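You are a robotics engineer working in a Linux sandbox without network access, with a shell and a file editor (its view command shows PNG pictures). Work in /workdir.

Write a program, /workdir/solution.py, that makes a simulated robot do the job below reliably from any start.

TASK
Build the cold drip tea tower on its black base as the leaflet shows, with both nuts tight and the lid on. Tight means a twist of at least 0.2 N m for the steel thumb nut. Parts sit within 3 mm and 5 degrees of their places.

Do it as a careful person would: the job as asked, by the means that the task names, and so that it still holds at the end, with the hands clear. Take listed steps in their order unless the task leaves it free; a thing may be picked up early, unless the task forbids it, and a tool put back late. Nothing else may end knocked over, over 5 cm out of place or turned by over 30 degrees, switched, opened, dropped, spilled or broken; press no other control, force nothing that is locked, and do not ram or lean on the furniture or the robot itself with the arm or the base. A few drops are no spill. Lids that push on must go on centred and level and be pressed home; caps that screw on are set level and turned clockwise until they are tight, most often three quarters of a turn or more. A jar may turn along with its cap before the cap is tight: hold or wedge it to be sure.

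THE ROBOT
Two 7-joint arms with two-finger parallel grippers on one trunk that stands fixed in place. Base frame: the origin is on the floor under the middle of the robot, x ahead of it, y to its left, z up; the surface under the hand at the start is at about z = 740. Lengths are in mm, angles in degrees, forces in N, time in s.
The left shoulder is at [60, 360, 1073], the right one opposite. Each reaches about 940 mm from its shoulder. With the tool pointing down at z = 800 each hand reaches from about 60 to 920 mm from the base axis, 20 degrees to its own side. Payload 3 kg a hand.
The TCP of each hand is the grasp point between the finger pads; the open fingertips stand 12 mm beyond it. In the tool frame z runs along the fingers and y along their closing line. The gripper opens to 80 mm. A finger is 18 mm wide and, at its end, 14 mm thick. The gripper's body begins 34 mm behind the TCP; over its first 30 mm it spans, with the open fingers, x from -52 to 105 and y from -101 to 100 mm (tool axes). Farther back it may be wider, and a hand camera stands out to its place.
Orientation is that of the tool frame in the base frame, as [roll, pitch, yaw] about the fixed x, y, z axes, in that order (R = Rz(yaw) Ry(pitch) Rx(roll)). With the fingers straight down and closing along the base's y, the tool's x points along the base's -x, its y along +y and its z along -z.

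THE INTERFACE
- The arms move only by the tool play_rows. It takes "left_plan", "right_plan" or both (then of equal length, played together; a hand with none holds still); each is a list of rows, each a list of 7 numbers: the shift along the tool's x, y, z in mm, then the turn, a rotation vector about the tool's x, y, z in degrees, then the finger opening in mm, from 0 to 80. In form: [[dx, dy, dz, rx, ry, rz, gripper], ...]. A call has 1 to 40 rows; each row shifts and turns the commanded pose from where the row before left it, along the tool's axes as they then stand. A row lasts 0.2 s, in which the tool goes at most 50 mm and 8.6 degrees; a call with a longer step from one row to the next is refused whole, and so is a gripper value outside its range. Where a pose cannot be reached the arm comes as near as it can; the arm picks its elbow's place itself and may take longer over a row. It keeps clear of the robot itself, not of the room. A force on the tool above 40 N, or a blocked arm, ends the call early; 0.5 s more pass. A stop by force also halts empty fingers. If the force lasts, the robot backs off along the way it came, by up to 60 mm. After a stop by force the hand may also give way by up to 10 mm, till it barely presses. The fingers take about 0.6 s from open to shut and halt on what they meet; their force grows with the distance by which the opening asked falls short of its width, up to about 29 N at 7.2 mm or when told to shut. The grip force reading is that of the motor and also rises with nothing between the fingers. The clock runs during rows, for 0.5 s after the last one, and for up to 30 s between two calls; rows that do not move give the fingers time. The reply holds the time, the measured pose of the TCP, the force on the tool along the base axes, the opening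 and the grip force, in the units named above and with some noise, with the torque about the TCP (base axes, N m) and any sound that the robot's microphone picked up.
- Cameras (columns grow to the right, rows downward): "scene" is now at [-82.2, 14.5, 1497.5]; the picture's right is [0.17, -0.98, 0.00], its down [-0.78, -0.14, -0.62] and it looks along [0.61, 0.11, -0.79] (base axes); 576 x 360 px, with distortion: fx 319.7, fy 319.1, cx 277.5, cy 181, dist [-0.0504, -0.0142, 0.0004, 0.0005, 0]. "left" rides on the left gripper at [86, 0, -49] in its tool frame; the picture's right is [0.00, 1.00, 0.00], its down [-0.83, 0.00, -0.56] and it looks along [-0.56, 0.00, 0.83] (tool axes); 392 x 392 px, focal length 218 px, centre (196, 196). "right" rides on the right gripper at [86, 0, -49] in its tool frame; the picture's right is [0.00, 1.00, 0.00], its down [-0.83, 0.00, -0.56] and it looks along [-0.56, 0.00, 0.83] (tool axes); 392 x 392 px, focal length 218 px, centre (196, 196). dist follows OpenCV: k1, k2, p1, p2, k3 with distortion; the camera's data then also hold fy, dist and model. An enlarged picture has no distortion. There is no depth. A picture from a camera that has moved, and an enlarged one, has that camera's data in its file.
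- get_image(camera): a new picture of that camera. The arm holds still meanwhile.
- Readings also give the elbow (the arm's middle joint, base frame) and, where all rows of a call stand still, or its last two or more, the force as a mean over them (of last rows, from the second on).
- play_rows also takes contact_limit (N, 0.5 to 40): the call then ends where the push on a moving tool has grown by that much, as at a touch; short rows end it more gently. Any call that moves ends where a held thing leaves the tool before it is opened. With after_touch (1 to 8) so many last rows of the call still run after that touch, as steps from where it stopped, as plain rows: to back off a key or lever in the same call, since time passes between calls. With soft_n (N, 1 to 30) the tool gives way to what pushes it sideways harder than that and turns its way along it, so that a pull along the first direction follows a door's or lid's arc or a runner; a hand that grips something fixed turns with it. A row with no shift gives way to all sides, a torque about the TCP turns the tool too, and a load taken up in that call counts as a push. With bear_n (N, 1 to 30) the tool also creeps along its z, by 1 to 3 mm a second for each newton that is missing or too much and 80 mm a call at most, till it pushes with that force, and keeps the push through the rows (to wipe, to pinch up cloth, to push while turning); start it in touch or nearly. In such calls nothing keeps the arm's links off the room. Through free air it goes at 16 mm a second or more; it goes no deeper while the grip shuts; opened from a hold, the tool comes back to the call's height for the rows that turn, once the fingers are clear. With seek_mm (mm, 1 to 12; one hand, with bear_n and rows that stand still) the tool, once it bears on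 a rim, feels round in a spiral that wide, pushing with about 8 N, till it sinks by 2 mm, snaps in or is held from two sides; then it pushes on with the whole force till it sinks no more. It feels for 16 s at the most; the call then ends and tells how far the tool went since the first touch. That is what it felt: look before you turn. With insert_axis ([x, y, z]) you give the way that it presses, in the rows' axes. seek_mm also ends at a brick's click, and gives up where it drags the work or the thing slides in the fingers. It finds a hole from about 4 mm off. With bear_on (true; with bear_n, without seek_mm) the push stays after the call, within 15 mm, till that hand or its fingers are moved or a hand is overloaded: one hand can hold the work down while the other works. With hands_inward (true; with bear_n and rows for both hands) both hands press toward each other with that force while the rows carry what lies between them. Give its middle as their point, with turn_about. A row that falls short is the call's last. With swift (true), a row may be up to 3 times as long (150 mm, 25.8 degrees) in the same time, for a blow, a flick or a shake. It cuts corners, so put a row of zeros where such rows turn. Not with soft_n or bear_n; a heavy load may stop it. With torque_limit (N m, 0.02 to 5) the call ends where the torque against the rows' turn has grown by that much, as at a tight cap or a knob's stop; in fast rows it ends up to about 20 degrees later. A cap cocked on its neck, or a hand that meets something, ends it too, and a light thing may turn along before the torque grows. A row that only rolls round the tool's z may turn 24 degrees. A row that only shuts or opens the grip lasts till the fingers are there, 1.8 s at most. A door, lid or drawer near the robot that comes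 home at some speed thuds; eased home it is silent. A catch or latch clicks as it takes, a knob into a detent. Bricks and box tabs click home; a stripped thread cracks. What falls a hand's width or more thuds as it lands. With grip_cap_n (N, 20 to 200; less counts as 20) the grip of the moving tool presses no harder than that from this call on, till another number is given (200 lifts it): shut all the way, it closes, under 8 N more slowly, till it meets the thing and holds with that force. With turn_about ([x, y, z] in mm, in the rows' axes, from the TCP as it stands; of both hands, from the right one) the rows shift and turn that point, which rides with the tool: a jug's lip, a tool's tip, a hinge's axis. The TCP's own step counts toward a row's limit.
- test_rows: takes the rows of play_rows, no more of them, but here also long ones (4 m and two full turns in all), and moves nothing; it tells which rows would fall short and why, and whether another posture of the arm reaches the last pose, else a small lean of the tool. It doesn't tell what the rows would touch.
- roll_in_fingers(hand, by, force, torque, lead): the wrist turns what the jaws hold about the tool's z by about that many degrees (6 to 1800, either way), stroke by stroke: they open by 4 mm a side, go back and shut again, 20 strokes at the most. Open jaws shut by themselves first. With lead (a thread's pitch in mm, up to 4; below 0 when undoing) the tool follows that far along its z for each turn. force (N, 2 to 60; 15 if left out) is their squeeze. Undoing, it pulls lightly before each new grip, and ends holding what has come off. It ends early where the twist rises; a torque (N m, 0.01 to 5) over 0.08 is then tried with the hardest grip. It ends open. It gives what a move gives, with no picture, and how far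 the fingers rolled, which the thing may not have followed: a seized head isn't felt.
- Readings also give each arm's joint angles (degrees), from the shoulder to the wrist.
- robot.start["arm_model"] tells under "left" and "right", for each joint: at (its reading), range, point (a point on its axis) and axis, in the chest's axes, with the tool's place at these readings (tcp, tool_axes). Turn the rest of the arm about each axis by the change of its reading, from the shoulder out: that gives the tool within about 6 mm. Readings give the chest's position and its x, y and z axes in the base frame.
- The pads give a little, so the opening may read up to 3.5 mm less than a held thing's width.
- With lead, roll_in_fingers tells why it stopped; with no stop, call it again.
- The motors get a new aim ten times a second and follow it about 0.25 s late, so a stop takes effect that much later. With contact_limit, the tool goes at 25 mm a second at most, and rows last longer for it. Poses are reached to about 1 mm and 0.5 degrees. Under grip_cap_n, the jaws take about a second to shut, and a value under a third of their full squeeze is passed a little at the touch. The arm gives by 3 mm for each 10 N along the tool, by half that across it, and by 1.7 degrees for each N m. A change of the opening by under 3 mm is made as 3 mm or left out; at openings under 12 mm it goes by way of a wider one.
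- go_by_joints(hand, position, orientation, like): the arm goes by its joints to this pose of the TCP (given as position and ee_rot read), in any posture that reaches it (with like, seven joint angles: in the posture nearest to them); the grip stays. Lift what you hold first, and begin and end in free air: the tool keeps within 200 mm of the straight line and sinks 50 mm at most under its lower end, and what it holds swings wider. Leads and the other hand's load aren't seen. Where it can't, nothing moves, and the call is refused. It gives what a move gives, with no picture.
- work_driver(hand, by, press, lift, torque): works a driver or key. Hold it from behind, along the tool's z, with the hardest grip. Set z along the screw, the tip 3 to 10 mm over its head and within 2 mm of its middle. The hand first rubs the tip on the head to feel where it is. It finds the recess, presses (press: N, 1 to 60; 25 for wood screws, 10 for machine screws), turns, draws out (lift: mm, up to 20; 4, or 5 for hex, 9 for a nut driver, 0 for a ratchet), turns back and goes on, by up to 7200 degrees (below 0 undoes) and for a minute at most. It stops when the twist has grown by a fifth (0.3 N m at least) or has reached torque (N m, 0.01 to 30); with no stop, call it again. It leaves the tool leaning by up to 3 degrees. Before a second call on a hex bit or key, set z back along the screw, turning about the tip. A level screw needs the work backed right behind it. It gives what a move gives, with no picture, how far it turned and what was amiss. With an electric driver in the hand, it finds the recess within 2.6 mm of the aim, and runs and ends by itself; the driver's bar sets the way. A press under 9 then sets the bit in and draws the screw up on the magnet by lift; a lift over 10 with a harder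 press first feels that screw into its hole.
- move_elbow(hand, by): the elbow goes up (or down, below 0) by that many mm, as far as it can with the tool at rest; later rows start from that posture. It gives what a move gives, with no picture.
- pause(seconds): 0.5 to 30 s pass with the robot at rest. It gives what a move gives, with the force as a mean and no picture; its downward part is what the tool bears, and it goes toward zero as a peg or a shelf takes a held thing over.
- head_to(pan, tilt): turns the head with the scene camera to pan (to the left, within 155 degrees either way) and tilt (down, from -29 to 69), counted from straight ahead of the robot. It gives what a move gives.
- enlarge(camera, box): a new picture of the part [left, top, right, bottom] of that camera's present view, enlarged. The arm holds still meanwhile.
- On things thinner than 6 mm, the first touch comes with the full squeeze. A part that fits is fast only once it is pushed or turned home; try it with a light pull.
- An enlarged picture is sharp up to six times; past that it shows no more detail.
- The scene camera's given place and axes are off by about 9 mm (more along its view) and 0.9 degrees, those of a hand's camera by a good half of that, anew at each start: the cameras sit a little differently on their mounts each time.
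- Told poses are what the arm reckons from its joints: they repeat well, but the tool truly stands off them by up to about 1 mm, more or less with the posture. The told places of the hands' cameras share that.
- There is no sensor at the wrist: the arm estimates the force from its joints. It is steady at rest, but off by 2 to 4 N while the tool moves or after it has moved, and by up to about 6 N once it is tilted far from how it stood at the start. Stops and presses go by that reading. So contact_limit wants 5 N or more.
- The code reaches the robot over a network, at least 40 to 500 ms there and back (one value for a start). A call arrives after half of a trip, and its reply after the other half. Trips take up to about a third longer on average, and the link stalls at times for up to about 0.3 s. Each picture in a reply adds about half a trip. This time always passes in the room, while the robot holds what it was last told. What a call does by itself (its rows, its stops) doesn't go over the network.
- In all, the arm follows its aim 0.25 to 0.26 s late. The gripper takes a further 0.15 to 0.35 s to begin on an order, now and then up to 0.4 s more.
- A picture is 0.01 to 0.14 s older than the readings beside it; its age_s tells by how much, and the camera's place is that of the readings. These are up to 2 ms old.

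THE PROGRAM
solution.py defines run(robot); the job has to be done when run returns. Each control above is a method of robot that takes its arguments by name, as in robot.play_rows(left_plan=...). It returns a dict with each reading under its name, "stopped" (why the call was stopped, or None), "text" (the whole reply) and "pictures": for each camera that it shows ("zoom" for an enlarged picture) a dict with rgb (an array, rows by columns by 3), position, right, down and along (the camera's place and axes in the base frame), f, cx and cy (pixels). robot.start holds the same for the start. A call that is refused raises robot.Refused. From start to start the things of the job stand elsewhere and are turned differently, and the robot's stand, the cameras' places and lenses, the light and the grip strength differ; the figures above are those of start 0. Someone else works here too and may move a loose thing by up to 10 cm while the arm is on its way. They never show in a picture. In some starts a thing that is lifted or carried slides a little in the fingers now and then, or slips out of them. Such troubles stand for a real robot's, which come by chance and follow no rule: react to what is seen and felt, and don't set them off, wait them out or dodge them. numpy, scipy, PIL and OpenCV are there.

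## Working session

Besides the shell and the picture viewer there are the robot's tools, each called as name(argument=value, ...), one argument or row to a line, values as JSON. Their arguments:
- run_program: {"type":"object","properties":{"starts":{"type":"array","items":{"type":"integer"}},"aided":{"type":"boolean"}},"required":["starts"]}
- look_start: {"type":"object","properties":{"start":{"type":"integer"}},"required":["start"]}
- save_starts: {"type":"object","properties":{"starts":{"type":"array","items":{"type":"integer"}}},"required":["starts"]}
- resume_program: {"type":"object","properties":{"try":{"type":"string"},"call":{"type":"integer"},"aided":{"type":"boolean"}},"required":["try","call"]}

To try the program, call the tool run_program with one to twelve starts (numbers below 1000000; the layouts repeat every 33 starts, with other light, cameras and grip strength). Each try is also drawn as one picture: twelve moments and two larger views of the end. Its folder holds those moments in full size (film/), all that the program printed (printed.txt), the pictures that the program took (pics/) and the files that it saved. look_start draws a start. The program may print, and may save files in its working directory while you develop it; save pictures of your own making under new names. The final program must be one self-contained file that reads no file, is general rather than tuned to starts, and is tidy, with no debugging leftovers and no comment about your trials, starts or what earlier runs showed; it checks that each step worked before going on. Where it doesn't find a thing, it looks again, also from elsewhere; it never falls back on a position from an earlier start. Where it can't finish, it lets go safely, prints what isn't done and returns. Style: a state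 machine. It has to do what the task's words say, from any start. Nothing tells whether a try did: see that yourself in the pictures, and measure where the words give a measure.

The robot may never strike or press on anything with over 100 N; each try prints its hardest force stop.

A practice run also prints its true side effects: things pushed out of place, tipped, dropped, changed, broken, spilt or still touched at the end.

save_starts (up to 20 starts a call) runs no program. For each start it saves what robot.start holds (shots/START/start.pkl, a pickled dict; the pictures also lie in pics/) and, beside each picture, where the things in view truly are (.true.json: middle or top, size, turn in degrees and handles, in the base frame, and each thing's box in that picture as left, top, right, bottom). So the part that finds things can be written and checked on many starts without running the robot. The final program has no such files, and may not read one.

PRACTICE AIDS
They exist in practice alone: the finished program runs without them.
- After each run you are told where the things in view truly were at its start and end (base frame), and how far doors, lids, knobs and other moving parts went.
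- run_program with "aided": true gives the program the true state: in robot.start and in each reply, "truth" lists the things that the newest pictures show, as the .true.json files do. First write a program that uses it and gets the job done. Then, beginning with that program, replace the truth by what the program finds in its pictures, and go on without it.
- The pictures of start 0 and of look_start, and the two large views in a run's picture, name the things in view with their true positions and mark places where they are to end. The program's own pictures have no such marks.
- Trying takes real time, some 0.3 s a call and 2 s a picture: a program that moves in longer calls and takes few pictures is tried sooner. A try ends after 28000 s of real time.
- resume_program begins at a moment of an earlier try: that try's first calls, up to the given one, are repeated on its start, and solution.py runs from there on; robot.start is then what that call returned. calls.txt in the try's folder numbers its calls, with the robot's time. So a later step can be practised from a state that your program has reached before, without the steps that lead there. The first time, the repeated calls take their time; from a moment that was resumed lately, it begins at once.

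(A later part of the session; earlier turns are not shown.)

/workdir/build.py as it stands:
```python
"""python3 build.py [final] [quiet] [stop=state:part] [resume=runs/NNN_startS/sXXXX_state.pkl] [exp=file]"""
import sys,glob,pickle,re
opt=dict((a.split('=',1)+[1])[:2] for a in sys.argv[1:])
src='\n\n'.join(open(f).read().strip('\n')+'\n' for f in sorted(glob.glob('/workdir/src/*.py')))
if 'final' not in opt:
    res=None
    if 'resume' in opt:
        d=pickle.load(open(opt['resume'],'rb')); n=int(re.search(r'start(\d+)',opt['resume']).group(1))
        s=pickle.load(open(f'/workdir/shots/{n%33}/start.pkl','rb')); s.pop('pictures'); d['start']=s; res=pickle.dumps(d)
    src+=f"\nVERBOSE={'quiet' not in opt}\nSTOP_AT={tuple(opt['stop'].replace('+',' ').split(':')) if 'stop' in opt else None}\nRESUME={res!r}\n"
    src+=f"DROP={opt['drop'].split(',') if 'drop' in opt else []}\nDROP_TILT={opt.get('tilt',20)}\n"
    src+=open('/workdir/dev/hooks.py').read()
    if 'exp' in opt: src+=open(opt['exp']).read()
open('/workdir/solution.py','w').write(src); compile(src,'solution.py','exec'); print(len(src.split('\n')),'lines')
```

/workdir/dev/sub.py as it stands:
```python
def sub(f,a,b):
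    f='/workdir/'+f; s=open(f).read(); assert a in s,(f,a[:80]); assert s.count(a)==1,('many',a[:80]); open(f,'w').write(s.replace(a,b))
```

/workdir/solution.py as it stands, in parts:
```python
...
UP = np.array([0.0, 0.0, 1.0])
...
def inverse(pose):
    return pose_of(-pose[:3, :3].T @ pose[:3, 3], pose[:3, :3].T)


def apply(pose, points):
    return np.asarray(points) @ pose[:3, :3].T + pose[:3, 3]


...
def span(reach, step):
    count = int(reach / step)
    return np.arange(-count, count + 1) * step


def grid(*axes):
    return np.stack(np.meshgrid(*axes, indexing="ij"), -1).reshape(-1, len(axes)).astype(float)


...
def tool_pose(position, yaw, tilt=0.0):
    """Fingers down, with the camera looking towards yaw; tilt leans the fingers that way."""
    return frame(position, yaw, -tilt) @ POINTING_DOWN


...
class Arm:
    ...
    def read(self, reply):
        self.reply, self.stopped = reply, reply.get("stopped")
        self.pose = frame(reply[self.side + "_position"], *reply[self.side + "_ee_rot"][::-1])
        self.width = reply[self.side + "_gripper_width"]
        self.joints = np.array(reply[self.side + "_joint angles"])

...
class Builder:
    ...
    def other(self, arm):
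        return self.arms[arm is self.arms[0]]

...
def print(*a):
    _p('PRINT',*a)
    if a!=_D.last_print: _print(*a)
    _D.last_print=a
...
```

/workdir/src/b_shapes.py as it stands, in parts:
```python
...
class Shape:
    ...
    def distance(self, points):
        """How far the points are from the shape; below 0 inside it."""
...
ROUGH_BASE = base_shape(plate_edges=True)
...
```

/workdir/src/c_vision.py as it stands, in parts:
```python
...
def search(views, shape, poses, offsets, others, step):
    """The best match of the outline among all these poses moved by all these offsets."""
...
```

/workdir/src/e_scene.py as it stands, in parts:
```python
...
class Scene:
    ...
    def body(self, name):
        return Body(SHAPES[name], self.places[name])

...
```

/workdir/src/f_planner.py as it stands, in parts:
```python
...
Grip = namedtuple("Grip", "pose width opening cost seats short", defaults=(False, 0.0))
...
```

```bash
cd /workdir && cat src/b_shapes.py
```

```text
# ---------------------------------------------------------------------------------------------
# Shapes: what the things look like and how much room they take
# ---------------------------------------------------------------------------------------------

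def circle(x, radius, z, spacing):
    """Points and tangents of a level circle around (x, 0, z)."""
    count = max(12, int(2 * np.pi * radius / spacing))
    angle = (np.arange(count) + 0.5) * 2 * np.pi / count
    radial = np.stack([np.cos(angle), np.sin(angle), 0 * angle], 1)
    return radial * radius + [x, 0, z], np.cross(UP, radial)


def segment(start, end, spacing):
    start, end = np.array(start, float), np.array(end, float)
    count = max(2, int(length(end - start) / spacing))
    share = (np.arange(count)[:, None] + 0.5) / count
    return start + share * (end - start), np.tile(unit(end - start), (count, 1))


def disc(outer, z, inner=0.0, x=0.0):
    points = grid(span(outer, 1.5), span(outer, 1.5), [z])
    radius = length(points[:, :2])
    return points[(radius >= inner) & (radius <= outer)] + [x, 0, 0]


def oblong(half_x, half_y, z, rim=None, hole=0.0):
    points = grid(span(half_x, 2.0), span(half_y, 2.0), [z])
    keep = length(points[:, :2]) >= hole
    if rim:
        keep &= (abs(points[:, 0]) > half_x - rim) | (abs(points[:, 1]) > half_y - rim)
    return points[keep]


class Shape:
    """Upright cylinders and boxes, the edges that they show, and patches of colour."""

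    def __init__(self, symmetry=None, spacing=2.0, colour=None, leans=(0,), steady=0):
        self.symmetry = symmetry    # the turn about z that leaves it alike; None if it is round
        self.spacing = spacing      # of the points along its edges
        self.colour = colour        # what gives it away however it lies
        self.leans = leans          # those in which it can rest on the table
        self.steady = steady        # tipped by this much, it falls back safely
        self.edges, self.walls, self.cylinders, self.boxes, self.patches = [], [], [], [], []

    def rim(self, radius, z, x=0.0):
        self.edges.append(circle(x, radius, z, self.spacing))
        return self

    def polygon(self, corners):
        for start, end in zip(corners, np.roll(corners, 1, axis=0)):
            self.edges.append(segment(start, end, self.spacing))
        return self

    def turned(self, profile, x=0.0, rounded=0.0):
        """Adds a body of revolution, as (radius, z) from the foot up; a rounded foot shows higher."""
        for radius, z in profile:
            self.rim(radius, max(z, rounded), x)
        for (r0, z0), (r1, z1) in zip(profile, profile[1:]):
            if z1 > z0:
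                self.walls.append((x, r0, z0, r1, z1))
                steps = int(abs(r1 - r0) / 2.5) + 1
                radii, levels = np.linspace(r0, r1, steps + 1), np.linspace(z0, z1, steps + 1)
                self.cylinders += [(x, min(radii[i:i + 2]), levels[i], levels[i + 1]) for i in range(steps)]
        return self

    def cylinder(self, radius, low, high):
        self.cylinders.append((0.0, radius, low, high))
        return self

    def prism(self, radius, sides, low, high):
        angle = (np.arange(sides) + 0.5) * 2 * np.pi / sides
        for z in (low, high):
            self.polygon(np.stack([radius * np.cos(angle), radius * np.sin(angle), 0 * angle + z], 1))
        flats = radius * np.cos(np.pi / sides)
        self.walls.append((0.0, (radius + flats) / 2, low, (radius + flats) / 2, high))
        return self.cylinder(flats, low, high)

    def box(self, low, high, edges=False):
        self.boxes.append((np.minimum(low, high).astype(float), np.maximum(low, high).astype(float)))
        if edges:
            for z in (low[2], high[2]):
                self.polygon([(low[0], low[1], z), (high[0], low[1], z), (high[0], high[1], z),
                              (low[0], high[1], z)])
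        return self

    def patch(self, colour, points, weight):
        """Says that these points have a colour or, with a weight below 0, that they lack it."""
        self.patches.append((colour, points, weight))
        return self

    def resting(self, angle):
        """Its pose when it leans by the angle, with its middle over the origin and its underside at 0."""
        pose = frame(pitch=angle)
        underside = min((z * pose[2, 2] - radius * abs(pose[2, 0]) for _, radius, *ends in self.cylinders
                         for z in ends), default=0.0)
        return shifted(pose, [-pose[0, 2] * self.middle[2], 0, -underside])

    def aligned(self, pose, other):
        """The pose that looks like the given one and whose y axis is nearest to another's."""
        angle = bearing(pose[:3, :3].T @ other[:3, 1]) - 90
        return pose @ frame(yaw=angle - wrapped(angle, self.symmetry) if self.symmetry else angle)

    def hides(self, eye, points, margin=-0.1):
        """Which of the points lie behind the shape as seen from the eye."""
        ray = eye - points
        ray[abs(ray) < 1e-6] = 1e-6
        hidden = np.zeros(len(points), bool)
        for low, high in self.boxes:
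            a, b = (low - margin - points) / ray, (high + margin - points) / ray
            hidden |= np.maximum(np.minimum(a, b).max(1), 0) < np.minimum(np.maximum(a, b).min(1), 1)
        for x, radius, low, high in self.cylinders:
            a, b = (low - margin - points[:, 2]) / ray[:, 2], (high + margin - points[:, 2]) / ray[:, 2]
            first, last = np.maximum(np.minimum(a, b), 0), np.minimum(np.maximum(a, b), 1)
            offset = points[:, :2] - [x, 0]
            nearest = np.clip(-(offset * ray[:, :2]).sum(1) / (ray[:, :2] ** 2).sum(1), first, last)
            hidden |= (first < last) & (length(offset + nearest[:, None] * ray[:, :2]) < radius + margin)
        return hidden

    def outline(self, eye):
        """Points and tangents of the edges and flanks that the eye sees."""
        curves = list(self.edges)
        for x, r0, z0, r1, z1 in self.walls:
            offset = eye[:2] - [x, 0]
            cosine = (r0 + (r1 - r0) * (eye[2] - z0) / (z1 - z0)) / max(length(offset), 1e-6)
            if abs(cosine) < 1 and z1 - z0 > 3:
                for angle in np.radians(bearing(offset)) + np.array([1, -1]) * np.arccos(cosine):
                    c, s = np.cos(angle), np.sin(angle)
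                    curves.append(segment((x + r0 * c, r0 * s, z0), (x + r1 * c, r1 * s, z1), self.spacing))
        points, tangents = (np.vstack(part) for part in zip(*curves))
        seen = ~self.hides(eye, points)
        return points[seen], tangents[seen]

    def distance(self, points):
        """How far the points are from the shape; below 0 inside it."""
        best = np.full(points.shape[:-1], np.inf)
        for low, high in self.boxes:
            gap = np.maximum(low - points, points - high)
            best = np.minimum(best, length(np.maximum(gap, 0)) + np.minimum(gap.max(-1), 0))
        for x, radius, low, high in self.cylinders:
            side = np.hypot(points[..., 0] - x, points[..., 1]) - radius
            end = np.maximum(low - points[..., 2], points[..., 2] - high)
            best = np.minimum(best, np.hypot(np.maximum(side, 0), np.maximum(end, 0))
                              + np.minimum(np.maximum(side, end), 0))
        return best

    def hulls(self):
        """The corner points of each solid."""
        return ([grid(*zip(low, high)) for low, high in self.boxes]
                + [np.vstack([circle(x, radius, z, 12.0)[0] for z in (low, high)])
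                   for x, radius, low, high in self.cylinders])

    def corners(self):
        return np.vstack(self.hulls)

    def middle(self):
        return UP * self.corners[:, 2].max() / 2

    def radius(self):
        return length(self.corners - self.middle).max()

    def spins(self):
        """Turns about its own axis that leave it alike."""
        return np.array([frame(yaw=yaw) for yaw in range(0, 360, self.symmetry or 6)])

    def cloud(self):
        """Small spheres (x, y, z, radius) that stand for the shape as an obstacle."""
        spheres = []
        for low, high in self.boxes:
            axes = [np.linspace(a, b, int((b - a) / 22) + 2) for a, b in zip(low, high)]
            spheres.append(grid(axes[0], axes[1], [high[2]], [0]))
        for x, radius, low, high in self.cylinders:
            if radius < 10:
                spheres.append(grid([x], [0], np.arange(high - radius / 2, low - radius, -radius), [radius]))
            else:
                for z in np.arange(high, low, -20):
                    rim = circle(x, radius, z, 10.0)[0]
                    spheres.append(np.column_stack([rim, np.zeros(len(rim))]))
        return np.vstack(spheres)


POST_X = 64.0
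PLATE_TOP, RING_TOP, LOWER_SHOULDER, UPPER_SHOULDER, POST_TOP = 24.0, 31.5, 104.0, 196.0, 224.0
SHELF_THICKNESS = 14.0
SPIGOT, GREEN_FLOOR, GREEN_HEIGHT, BLUE_HEIGHT = 22.0, 27.0, 76.3, 92.4
LID_PLUG = 8.0


def base_shape(plate_edges):
    shape = Shape(180, 2.5).box((-90, -60, 0), (90, 60, PLATE_TOP), plate_edges)
    shape.rim(34, RING_TOP).rim(29, RING_TOP)
    for x in (-POST_X, POST_X):
        shape.turned([(9, PLATE_TOP), (9, LOWER_SHOULDER), (7, LOWER_SHOULDER), (7, UPPER_SHOULDER),
                      (4, UPPER_SHOULDER), (4, POST_TOP - 1.5), (3, POST_TOP)], x)
    around = oblong(112, 82, 12, rim=10)
    return (shape.patch("black", oblong(84, 54, PLATE_TOP, hole=38), 0.6)
            .patch("brass", disc(33, RING_TOP, 30), 0.4).patch("black", around, -0.5))


def shelf_shape(colour, middle_hole, post_hole):
    top = SHELF_THICKNESS
    shape = Shape(180, 2.5, colour).box((-82, -29, 0), (82, 29, top), edges=True).rim(middle_hole, top)
    shape.rim(post_hole, top, -POST_X).rim(post_hole, top, POST_X)
    return (shape.patch(colour, oblong(79, 26, top, hole=middle_hole + 3), 1.0)
            .patch(colour, disc(middle_hole - 6, top), -0.25)
            .patch(colour, oblong(98, 45, top, rim=8), -0.7))


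def glass_shape(colour, radius, spigot_radius, shoulder, height):
    on_spigot = np.degrees(np.arctan2(SPIGOT, radius - spigot_radius))
    shape = Shape(colour=colour, leans=(0, on_spigot, 90, 180), steady=6)
    shape.turned([(spigot_radius, 0), (spigot_radius, shoulder), (radius, shoulder), (radius, height)],
                 rounded=0.8)
    return (shape.rim(radius - 3, height).patch(colour, disc(radius - 2, shoulder + 6), 0.5)
            .patch(colour, disc(radius - 2, height - 6), 0.5).patch("table", disc(8, SPIGOT / 2), -0.5)
            .patch(colour, disc(radius + 26, 50, radius + 16), -0.4))


def flask_shape():
    shape = Shape(colour="amber", leans=(0, 90, 180), steady=12)
    shape.turned([(27.9, 0), (27.9, 46), (18, 60.4), (18, 66)], rounded=1.0).rim(15, 66)
    return (shape.patch("amber", disc(26, 2), 0.4).patch("amber", disc(26, 44), 0.4)
            .patch("amber", disc(17, 66), 0.2).patch("amber", disc(54, 30, 44), -0.5))


def sieve_shape():
    shape = Shape(spacing=1.5, colour="edge", leans=(0, 106), steady=20)
    shape.turned([(21.9, 0), (22, 4), (3, 4), (3, 39.4), (7, 39.4), (7, 55.5), (5, 57.6)])
    return (shape.patch("steel", disc(21, 4), 0.8).patch("steel", disc(5, 58), 0.2)
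            .patch("table", disc(36, 4, 27), 0.5))


def nut_shape():
    shape = Shape(30, 1.0, "edge", leans=(0, 47, 90, 180), steady=16)
    shape.turned([(8, 0), (8, 5)]).prism(13, 12, 5, 16).rim(4.3, 0).rim(4.3, 16)
    return (shape.patch("steel", disc(12, 16, 6), 0.7).patch("hole", disc(3, 16), 0.4)
            .patch("table", disc(28, 10, 20), 0.4))


def lid_shape():
    shape = Shape(spacing=1.5, colour="walnut", leans=(0, 137), steady=56)
    shape.turned([(25, 0), (25, LID_PLUG), (29.4, LID_PLUG), (29.4, 12)])
    shape.turned([(9, 14.4), (9, 29.5), (7, 32.5)]).cylinder(15, 12, 13.5)
    return (shape.patch("walnut", disc(27, 12), 1.0).patch("walnut", disc(46, 12, 36), -1.0)
            .patch("table", disc(46, 12, 36), 0.3))


def leaflet_shape():
    """A board that leans back from its front edge, and the stand behind it."""
    def front(z):
        return -96 + z * 150 / 265

    def across(z, xs):
        return grid(xs, front(z) + span(6, 3.0), [z])

    shape = Shape(360, 12.0).polygon([(-210, -96, 0), (210, -96, 0), (210, 54, 265), (-210, 54, 265)])
    shape.box((-214, -100, -1), (214, 96, -0.5))
    for z in np.arange(1, 13) * 265 / 12:
        shape.box((-210, front(z), z - 22), (210, front(z) + (60 if z < 200 else 3), z))
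    for z in (20, 95, 170, 245):
        shape.patch("paper", across(z, span(204, 3.0)), 0.25).patch("table", across(z, span(204, 3.0)), -0.25)
        shape.patch("paper", across(z, np.r_[-240:-222:3, 222:240:3]), -0.1)
    return (shape.patch("table", across(0, span(204, 3.0)) - [0, 20, 0], 0.3)
            .patch("paper", across(295, span(204, 3.0)), -0.3))


ROUGH_BASE = base_shape(plate_edges=True)
SHAPES = {
    "base": base_shape(plate_edges=False),
    "leaflet": leaflet_shape(),
    "flask": flask_shape(),
    "dark shelf": shelf_shape("walnut", 19, 8),
    "green glass": glass_shape("green", 25.95, 17.9, 22.9, GREEN_HEIGHT),
    "sieve": sieve_shape(),
    "pale shelf": shelf_shape("pale", 16, 4.75),
    "first nut": nut_shape(),
    "second nut": nut_shape(),
    "blue glass": glass_shape("blue", 28.9, 15, 23.5, BLUE_HEIGHT),
    "lid": lid_shape(),
}

HOUSING = Shape().box((-20, -103, -112), (20, 103, -34))
PALM = (Shape().box((-20, -103, -112), (20, 103, -34)).cylinder(32, -112, -90).cylinder(45, -170, -112)
        .box((-52, -17, -110), (-28, 17, -46))      # the box opposite the camera
        .box((73, -14, -88), (110, 14, -50))        # the camera
        .box((25, -6, -100), (80, 6, -74))          # its bracket
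        .box((-28, -92, -160), (28, 92, -112)))     # the handle on the wrist, on either side


@functools.lru_cache(maxsize=None)
def finger_shape(opening):
    shape = Shape()
    for side in (-1, 1):
        for half_x, inner, outer, back, front in ((9, 0, 14.5, -6, 12), (10, 6, 21, -15, -6),
                                                  (10.5, 11, 27, -34, -15)):
            shape.box((-half_x, side * (opening / 2 + inner), back),
                      (half_x, side * (opening / 2 + outer), front))
    return shape


Body = namedtuple("Body", "shape pose")


def outline_of(body, eye, others):
    """Points and tangents of the body's edges that the others do not hide from the eye."""
    points, tangents = body.shape.outline(apply(inverse(body.pose), eye))
    points, tangents = apply(body.pose, points), tangents @ body.pose[:3, :3].T
    for other in others:
        back = inverse(other.pose)
        seen = ~other.shape.hides(apply(back, eye), apply(back, points), 0.0)
        points, tangents = points[seen], tangents[seen]
    return points, tangents


class Tower(Shape):
    """The base and the parts in it, to be measured as one."""

    def __init__(self, bodies):
        super().__init__(180)
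        self.bodies = [Body(shape, inverse(bodies[0].pose) @ pose) for shape, pose in bodies]
        self.patches = SHAPES["base"].patches

    def outline(self, eye):
        curves = [outline_of(body, eye, [other for other in self.bodies if other is not body])
                  for body in self.bodies]
        return tuple(np.vstack(part) for part in zip(*curves))


def corners_of(*bodies):
    return np.vstack([apply(body.pose, body.shape.corners) for body in bodies])


def overlap(body, others):
    """How deep the body's edges reach into the others."""
    points = apply(body.pose, np.vstack([points for points, _ in body.shape.edges]))
    return -min((other.shape.distance(apply(inverse(other.pose), points)).min() for other in others), default=0)


def lowest(poses, corners):
    """For each pose, the height of the lowest of the corners that ride on it."""
    return (poses[..., 2, :3] @ corners.T).min(-1) + poses[..., 2, 3]


def cloud_of(bodies):
    clouds = [np.column_stack([apply(body.pose, body.shape.cloud[:, :3]), body.shape.cloud[:, 3]])
              for body in bodies]
    return np.vstack(clouds + [np.zeros((0, 4))])
```

```bash
cd /workdir && awk 'length>110 {print FILENAME":"FNR": "length": "$0}' src/*.py; python3 build.py final; python3 - <<'E'
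import ast,re,collections
s=open('/workdir/solution.py').read()
t=ast.parse(s)
names=set()
for n in ast.walk(t):
    if isinstance(n,(ast.FunctionDef,ast.ClassDef)): names.add(n.name)
    if isinstance(n,ast.Name) and isinstance(n.ctx,ast.Store): names.add(n.id)
    if isinstance(n,ast.Attribute) and isinstance(n.ctx,ast.Store): names.add(n.attr)
    if isinstance(n,ast.arg): names.add(n.arg)
for n in sorted(names):
    c=len(re.findall(r'\b'+re.escape(n)+r'\b',s))
    if c<2: print('once',n)
E
python3 -m pyflakes solution.py 2>&1 | head
```

```text
src/b_shapes.py:341: 112:     return -min((other.shape.distance(apply(inverse(other.pose), points)).min() for other in others), default=0)
src/c_vision.py:179: 112:         worth = (normals @ np.linalg.inv(normals.T @ normals / len(points) + 0.05 * np.eye(2)) * normals).sum(1)
src/c_vision.py:349: 115:     pose = search([view], ROUGH_BASE, poses, grid(span(reach, 2.5), span(reach, 2.5), span(10, 5.0)), [], 2.5).pose
src/e_scene.py:147: 111:         tops = [apply(body.pose, body.shape.boxes[0][1] * UP) for body in others if body.shape.symmetry == 180]
src/f_planner.py:35: 113:     grips = [Grip(tool_pose((0, side * (29 + inner) / 2, 14.5), 0), 29 - inner, 43 - inner, 20 * (not low), True)
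2194 lines
python3.13: No module named pyflakes
```

```bash
cd /workdir && python3 - <<'E'
exec(open('/workdir/dev/sub.py').read())
sub('src/b_shapes.py','''    return -min((other.shape.distance(apply(inverse(other.pose), points)).min() for other in others), default=0)
''','''    gaps = [other.shape.distance(apply(inverse(other.pose), points)).min() for other in others]
    return -min(gaps, default=0)
''')
sub('src/c_vision.py','''        worth = (normals @ np.linalg.inv(normals.T @ normals / len(points) + 0.05 * np.eye(2)) * normals).sum(1)
''','''        spread = normals.T @ normals / len(points) + 0.05 * np.eye(2)
        worth = (normals @ np.linalg.inv(spread) * normals).sum(1)
''')
sub('src/c_vision.py','''    pose = search([view], ROUGH_BASE, poses, grid(span(reach, 2.5), span(reach, 2.5), span(10, 5.0)), [], 2.5).pose
''','''    offsets = grid(span(reach, 2.5), span(reach, 2.5), span(10, 5.0))
    pose = search([view], ROUGH_BASE, poses, offsets, [], 2.5).pose
''')
sub('src/e_scene.py','''        tops = [apply(body.pose, body.shape.boxes[0][1] * UP) for body in others if body.shape.symmetry == 180]
''','''        boards = [body for body in others if body.shape.symmetry == 180]
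        tops = [apply(board.pose, board.shape.boxes[0][1] * UP) for board in boards]
''')
sub('src/f_planner.py','''    grips = [Grip(tool_pose((0, side * (29 + inner) / 2, 14.5), 0), 29 - inner, 43 - inner, 20 * (not low), True)
             for side in (-1, 1)]
''','''    grips = [Grip(tool_pose((0, y, 14.5), 0), 29 - inner, 43 - inner, 20 * (not low), True)
             for y in (-(29 + inner) / 2, (29 + inner) / 2)]
''')
E
python3 build.py final; awk 'length>110' solution.py; cat dev/hooks.py | head -150
```

```text
2198 lines


# ============================ development hooks (not part of the final program) ================
import pickle as _pickle, time as _time, traceback as _tb, os as _os
from PIL import Image as _Image
np.set_printoptions(precision=2, suppress=True, linewidth=220)
_NAMES={'tea tower base':'base','amber tea flask':'flask','green leaf glass':'green glass','blue water glass':'blue glass','dark lower shelf':'dark shelf','pale upper shelf':'pale shelf','leaf sieve':'sieve','wooden tower lid':'lid','steel thumb nut':'nut','tea tower leaflet':'leaflet'}
class _D: last_print=None; state=''; t=0; calls=0; pics=0; builder=None; log=[]; truth=[]; n=0; last=None
_LOG=open('log.txt','w'); _print=print
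def _p(*a): _print(f'[{_D.t:6.1f} c{_D.calls}]',*a,file=_LOG,flush=True)
def print(*a):
    _p('PRINT',*a)
    if a!=_D.last_print: _print(*a)
    _D.last_print=a
class _Robot:
    def __init__(s,r): s._r=r; s.start=r.start; s.Refused=r.Refused
    def __getattr__(s,k):
        f=getattr(s._r,k)
        def g(**kw):
            try: res=f(**kw)
            except s._r.Refused as e:
                _p('REFUSED',k,e,{a:np.round(b,1) for a,b in kw.items() if a in('position','orientation','like')}); raise
            _D.calls+=1; _D.t=res.get('t',_D.t)
            if k in('get_image','enlarge'):
                _D.pics+=1
                if 'truth' in res: _D.truth=res['truth']
                return res
            _D.last=res
            side=kw.get('hand') or ('left' if 'left_plan' in kw else 'right')
            extra=[l for l in res['text'].split('\n') if l and not l.startswith(('stopped','t:','left_','right_','chest','head','left joints','right joints','truth'))]
            if k!='head_to' and (VERBOSE or extra or res['stopped']):
                rows=kw.get(side+'_plan')
                _p('   ',k if not rows else f'rows{len(rows)}',side[0],res[side+'_position'],res[side+'_ee_rot'],'F',res[side+'_wrist_force'],'M',res[side+'_moment'],'w',res[side+'_gripper_width'],'j',[int(round(j)) for j in res[side+'_joint angles']],(res['stopped'] or '').replace('the force on the tool changed by as much as was asked','TOUCH').split('; the commanded')[0],[e for e in extra if e not in _D.log] or '')
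                _D.log=[e for e in extra if 'so far' in e]
            return res
        return g
def _pose(p): return f'{p[:3,3]} yaw {bearing(p[:3,0]):.2f} lean {lean(p):.2f}'
def _overlay(view,bodies,others,tag):
    im=cv2.resize(view.rgb,None,fx=2,fy=2,interpolation=cv2.INTER_CUBIC).copy()
    for b in bodies:
        pts,_=view.outline(b,others)
        for u,v in view.project(pts)*2: cv2.circle(im,(int(u*8-4),int(v*8-4)),6,(255,0,255),-1,cv2.LINE_AA,3)
    _D.n+=1; _Image.fromarray(im).save(f'o{_D.n:03d}_{tag.replace(" ","_")}.jpg',quality=85)
def _name(shape): return next((n for n,s in SHAPES.items() if s is shape),'base' if isinstance(shape,Tower) else '?')
def _pack(v): return dict(rgb=v.rgb,told=v.told,focal=v.focal,centre=v.centre,nominal=v.nominal,mount=v.camera.mount,tints=list(v.camera.tints),tool=getattr(v,'tool',None),width=getattr(v,'width',80))
def _dump(kind,**kw):
    for k in ('views',):
        kw[k]=[_pack(v) for v in kw[k]]
    kw['places']=dict(_D.builder.scene.places); kw['built']=list(_D.builder.scene.built); kw['truth']=_D.truth
    _pickle.dump(kw,open(f'd{_D.n:03d}_{kind}.pkl','wb'))
def _true(name,pose):
    c=[t for t in _D.truth if _NAMES.get(t['name']) and _NAMES[t['name']] in name]
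    if not c: return ''
    mid=apply(pose,[0,0,SHAPES[name].corners[:,2].max()/2])
    t=min(c,key=lambda t:length(np.array(t['centre'])-mid))
    return f"| truth-est {np.array(t['centre'])-mid} yaw {t['yaw']} tilt {t.get('tilt')}"
def _wrap(owner,name,after):
    f=getattr(owner,name) if not isinstance(owner,dict) else owner[name]
    def g(*a,**k):
        r=f(*a,**k); after(r,*a,**k); return r
    if isinstance(owner,dict): owner[name]=g
    else: setattr(owner,name,g)
_G=globals()
def _a_look(r,arm,*a,**k): r.width=arm.width
_wrap(Arm,'look',_a_look)
def _a_held(r,view,load):
    n=_name(load.shape); d=r.pose@inverse(load.pose)
    _p('  held',n,f'q {r.quality:.2f} foot {r.pose[:3,3]} moved {r.pose[:3,3]-load.pose[:3,3]} turn {rotation_vector(d[:3,:3])}',_true(n,view.tool@r.pose))
    _overlay(view,[Body(load.shape,view.tool@r.pose)],[],'held_'+n); _dump('held',views=[view],name=n,prior=load.pose,fit=tuple(r))
_wrap(_G,'measure_held',_a_held)
_accept=Scene.accept
def _acc(s,name,views,fits,held=()):
    old=s.places.get(name); shape,others=s.target(name); before=dict(s.places)
    r=_accept(s,name,views,fits,held)
    if not fits: _p('  accept',name,'no fits'); return r
    best=max(fits,key=lambda f:f.quality); pose=s.places[name] if r and name not in s.built else best.pose
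    caller=__import__('sys')._getframe(1).f_code.co_name
    if caller!='confirm' or name==(_D.builder.steps[0].part if _D.builder.steps else '') or name=='base' or not r or apart(old,pose)[0]>2:
        _p('  accept',caller,name,r,'q',np.array(sorted([f.quality for f in fits])[::-1][:4]),f'col {colour_match(views,Body(shape,best.pose),[*others,*held]):.2f}',_pose(pose),'moved',pose[:3,3]-old[:3,3] if old is not None else '',_true(name,pose))
        v=(clearest(views,Body(shape,pose),others,1) or views)[0]
        _overlay(v,[Body(shape,pose)],[*others,*held],caller+'_'+name)
        if len(views)==1: _dump('measure',views=views,name=name,prior=old,fit=tuple(best),before=before,held=[(_name(o.shape),o.pose) for o in held])
    return r
Scene.accept=_acc
_adjust=Scene.adjust
def _adj(s,name,views,held):
    old=s.places[name]; r=_adjust(s,name,views,held); new=s.places[name]
    _p('  adjust',name,r,_pose(new),'moved',new[:3,3]-old[:3,3],_true(name,new)); _overlay(views[0],[s.body(name)],s.bodies(name)+held,'adjust_'+name)
    return r
Scene.adjust=_adj
def _a_table(r,s,views):
    _D.n+=1; _dump('survey',views=views)
    if 'leaflet' in s.places: _p('  leaflet',_pose(s.places['leaflet']),_true('leaflet',s.places['leaflet']))
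_wrap(Scene,'find_table',_a_table)
def _a_cal(r,camera,sightings,base): _p('  calibrate',len(sightings),_pose(r[0]),f'miss {r[1]:.2f}',camera.mount[:3,3],rotation_vector(camera.mount[:3,:3]))
_wrap(_G,'calibrate',_a_cal)
def _a_sight(r,view,*a):
    if r[0].quality<0.75: _p('  sight_base q',round(r[0].quality,2)); _overlay(view,[Body(SHAPES['base'],r[0].pose)],[],'sight')
_wrap(_G,'sight_base',_a_sight)
def _a_choose(r,pl,step):
    pick=r[0]; j,ease=pick.arm.chain.solve(pick.pose[None]); gaps=pick.arm.chain.gaps(j,pl.cloud(pick.arm,step.part),pick.grip.opening)
    _p('  choose',step.part,pick.arm.side,'direct' if r[1] else 'RELAY',f'w {pick.grip.width:.0f} tilt {180-lean(pick.pose):.0f} gap {gaps[0]:.0f} ease {ease[0]:.0f}',pick.pose[:3,3],f'part lean {lean(pl.scene.places[step.part]):.0f}')
_wrap(Planner,'choose',_a_choose)
def _where(b):
    if not b.arm.load or b.step.support not in b.scene.places: return ''
    rel=inverse(b.scene.seat(b.step))@b.arm.held.pose
    return f"foot {b.foot_height():.1f} (entry {b.step.entry} seat {b.step.seat}) off {rel[:2,3]} lean {lean(rel):.1f} yaw {wrapped(bearing(rel[:3,0]),180):.1f}"
def _a_steer(r,arm,goal,point=(0,0,0),*a,**k): _p('  steer err',apply(goal,point)-apply(arm.pose,point),rotation_vector(goal[:3,:3]@arm.pose[:3,:3].T))
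_wrap(Arm,'steer',_a_steer)
def _a_lower(r,arm,*a,**k): _p('  lower','TOUCH' if r else 'free',_where(_D.builder) if _D.state in('align','insert','settle') else '')
_wrap(Arm,'lower',_a_lower)
def _a_feel(r,arm): _p('  FEEL_IN',_where(_D.builder),arm.stopped)
_wrap(Arm,'feel_in',_a_feel)
def _a_intower(r,s,step,views):
    if r:
        p=s.places[step.part]; _p('  in tower',step.part,'off place',p[:3,3]-s.place(step),f'lean {lean(p):.1f}')
_wrap(Scene,'find_in_tower',_a_intower)
def _a_route(r,arm,goal,cloud,floor): _p('  route',arm.side,len(r),'top',round(max(p[2,3] for p,_ in r)))
if VERBOSE: _wrap(Arm,'route',_a_route)
_rng=np.random.default_rng()
if DROP and DROP[0].startswith('rand'): DROP=list(_rng.choice(['flask','dark','green','sieve','pale','first','second','blue','lid'],int(DROP[0][4:]),replace=False,p=np.array([3,1,3,3,1,2,2,3,3])/21))
def _drop(b):
    "practice: lets the part slip, as the robot's own troubles do"
    arm=b.arm; key=b.step.part.split()[0]
    if key in DROP and arm.load:
        DROP.remove(key); tilt=_rng.uniform(-DROP_TILT,DROP_TILT)
        arm.glide(shifted(arm.aim@frame(pitch=tilt),_rng.uniform(0,60)*UP),30)
        print('INJECTED DROP',key,f'tilt {tilt:.0f}')
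        w=arm.opening; row=lambda o:[0,0,0,0,0,0,o]
        b.robot.play_rows(**{arm.side+'_plan':[row(min(80,w+30))]*3}); b.robot.play_rows(**{arm.side+'_plan':[row(w)]*3})
def _a_lift(r,b):
    if r in(State.CARRY,State.SET_DOWN): _drop(b)
_wrap(Builder,'lift',_a_lift)
def _state(name):
    f=getattr(Builder,name)
    def g(b):
        _D.state=name; _p('STATE',name,b.steps[0].part if b.steps else '',f'cpu {_time.process_time():.0f} pics {_D.pics}')
        if name in('carry','insert','tighten','choose','release','recover','survey','grasp','set_down','check'): _save(b,name)
        if (name,b.steps[0].part if b.steps else '')==STOP_AT: raise SystemExit
        return f(b)
    setattr(Builder,name,g)
def _save(b,state):
    d=dict(state=state,places=b.scene.places,built=b.scene.built,table=b.scene.table,steps=[tuple(s) for s in b.steps],direct=b.direct,tight=b.tight,count=dict(b.count),disturbed=b.scene.disturbed,arm=b.arm and b.arm.side,
      pick=b.pick and (tuple(b.pick.grip),b.pick.pose,b.pick.lift),
      arms=[dict(aim=a.aim,opening=a.opening,load=a.load and (_name(a.load.shape),a.load.pose),mount=a.camera.mount,offsets=a.camera.offsets,tints=a.camera.tints) for a in b.arms])
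    _pickle.dump(d,open(f's{_D.calls:04d}_{state}.pkl','wb'))
def _restore(b,d):
    b.scene.places,b.scene.built,b.scene.table=d['places'],d['built'],d['table']
    b.steps=[s for s in STEPS if s.part in [t[0] for t in d['steps']]]; b.direct,b.tight,b.count,b.scene.disturbed=d['direct'],d['tight'],Counter(d['count']),d['disturbed']
    for a,e in zip(b.arms,d['arms']):
```

```bash
cd /workdir && python3 build.py final && mkdir -p finals && cp solution.py finals/v1.py
```

```text
2198 lines
```

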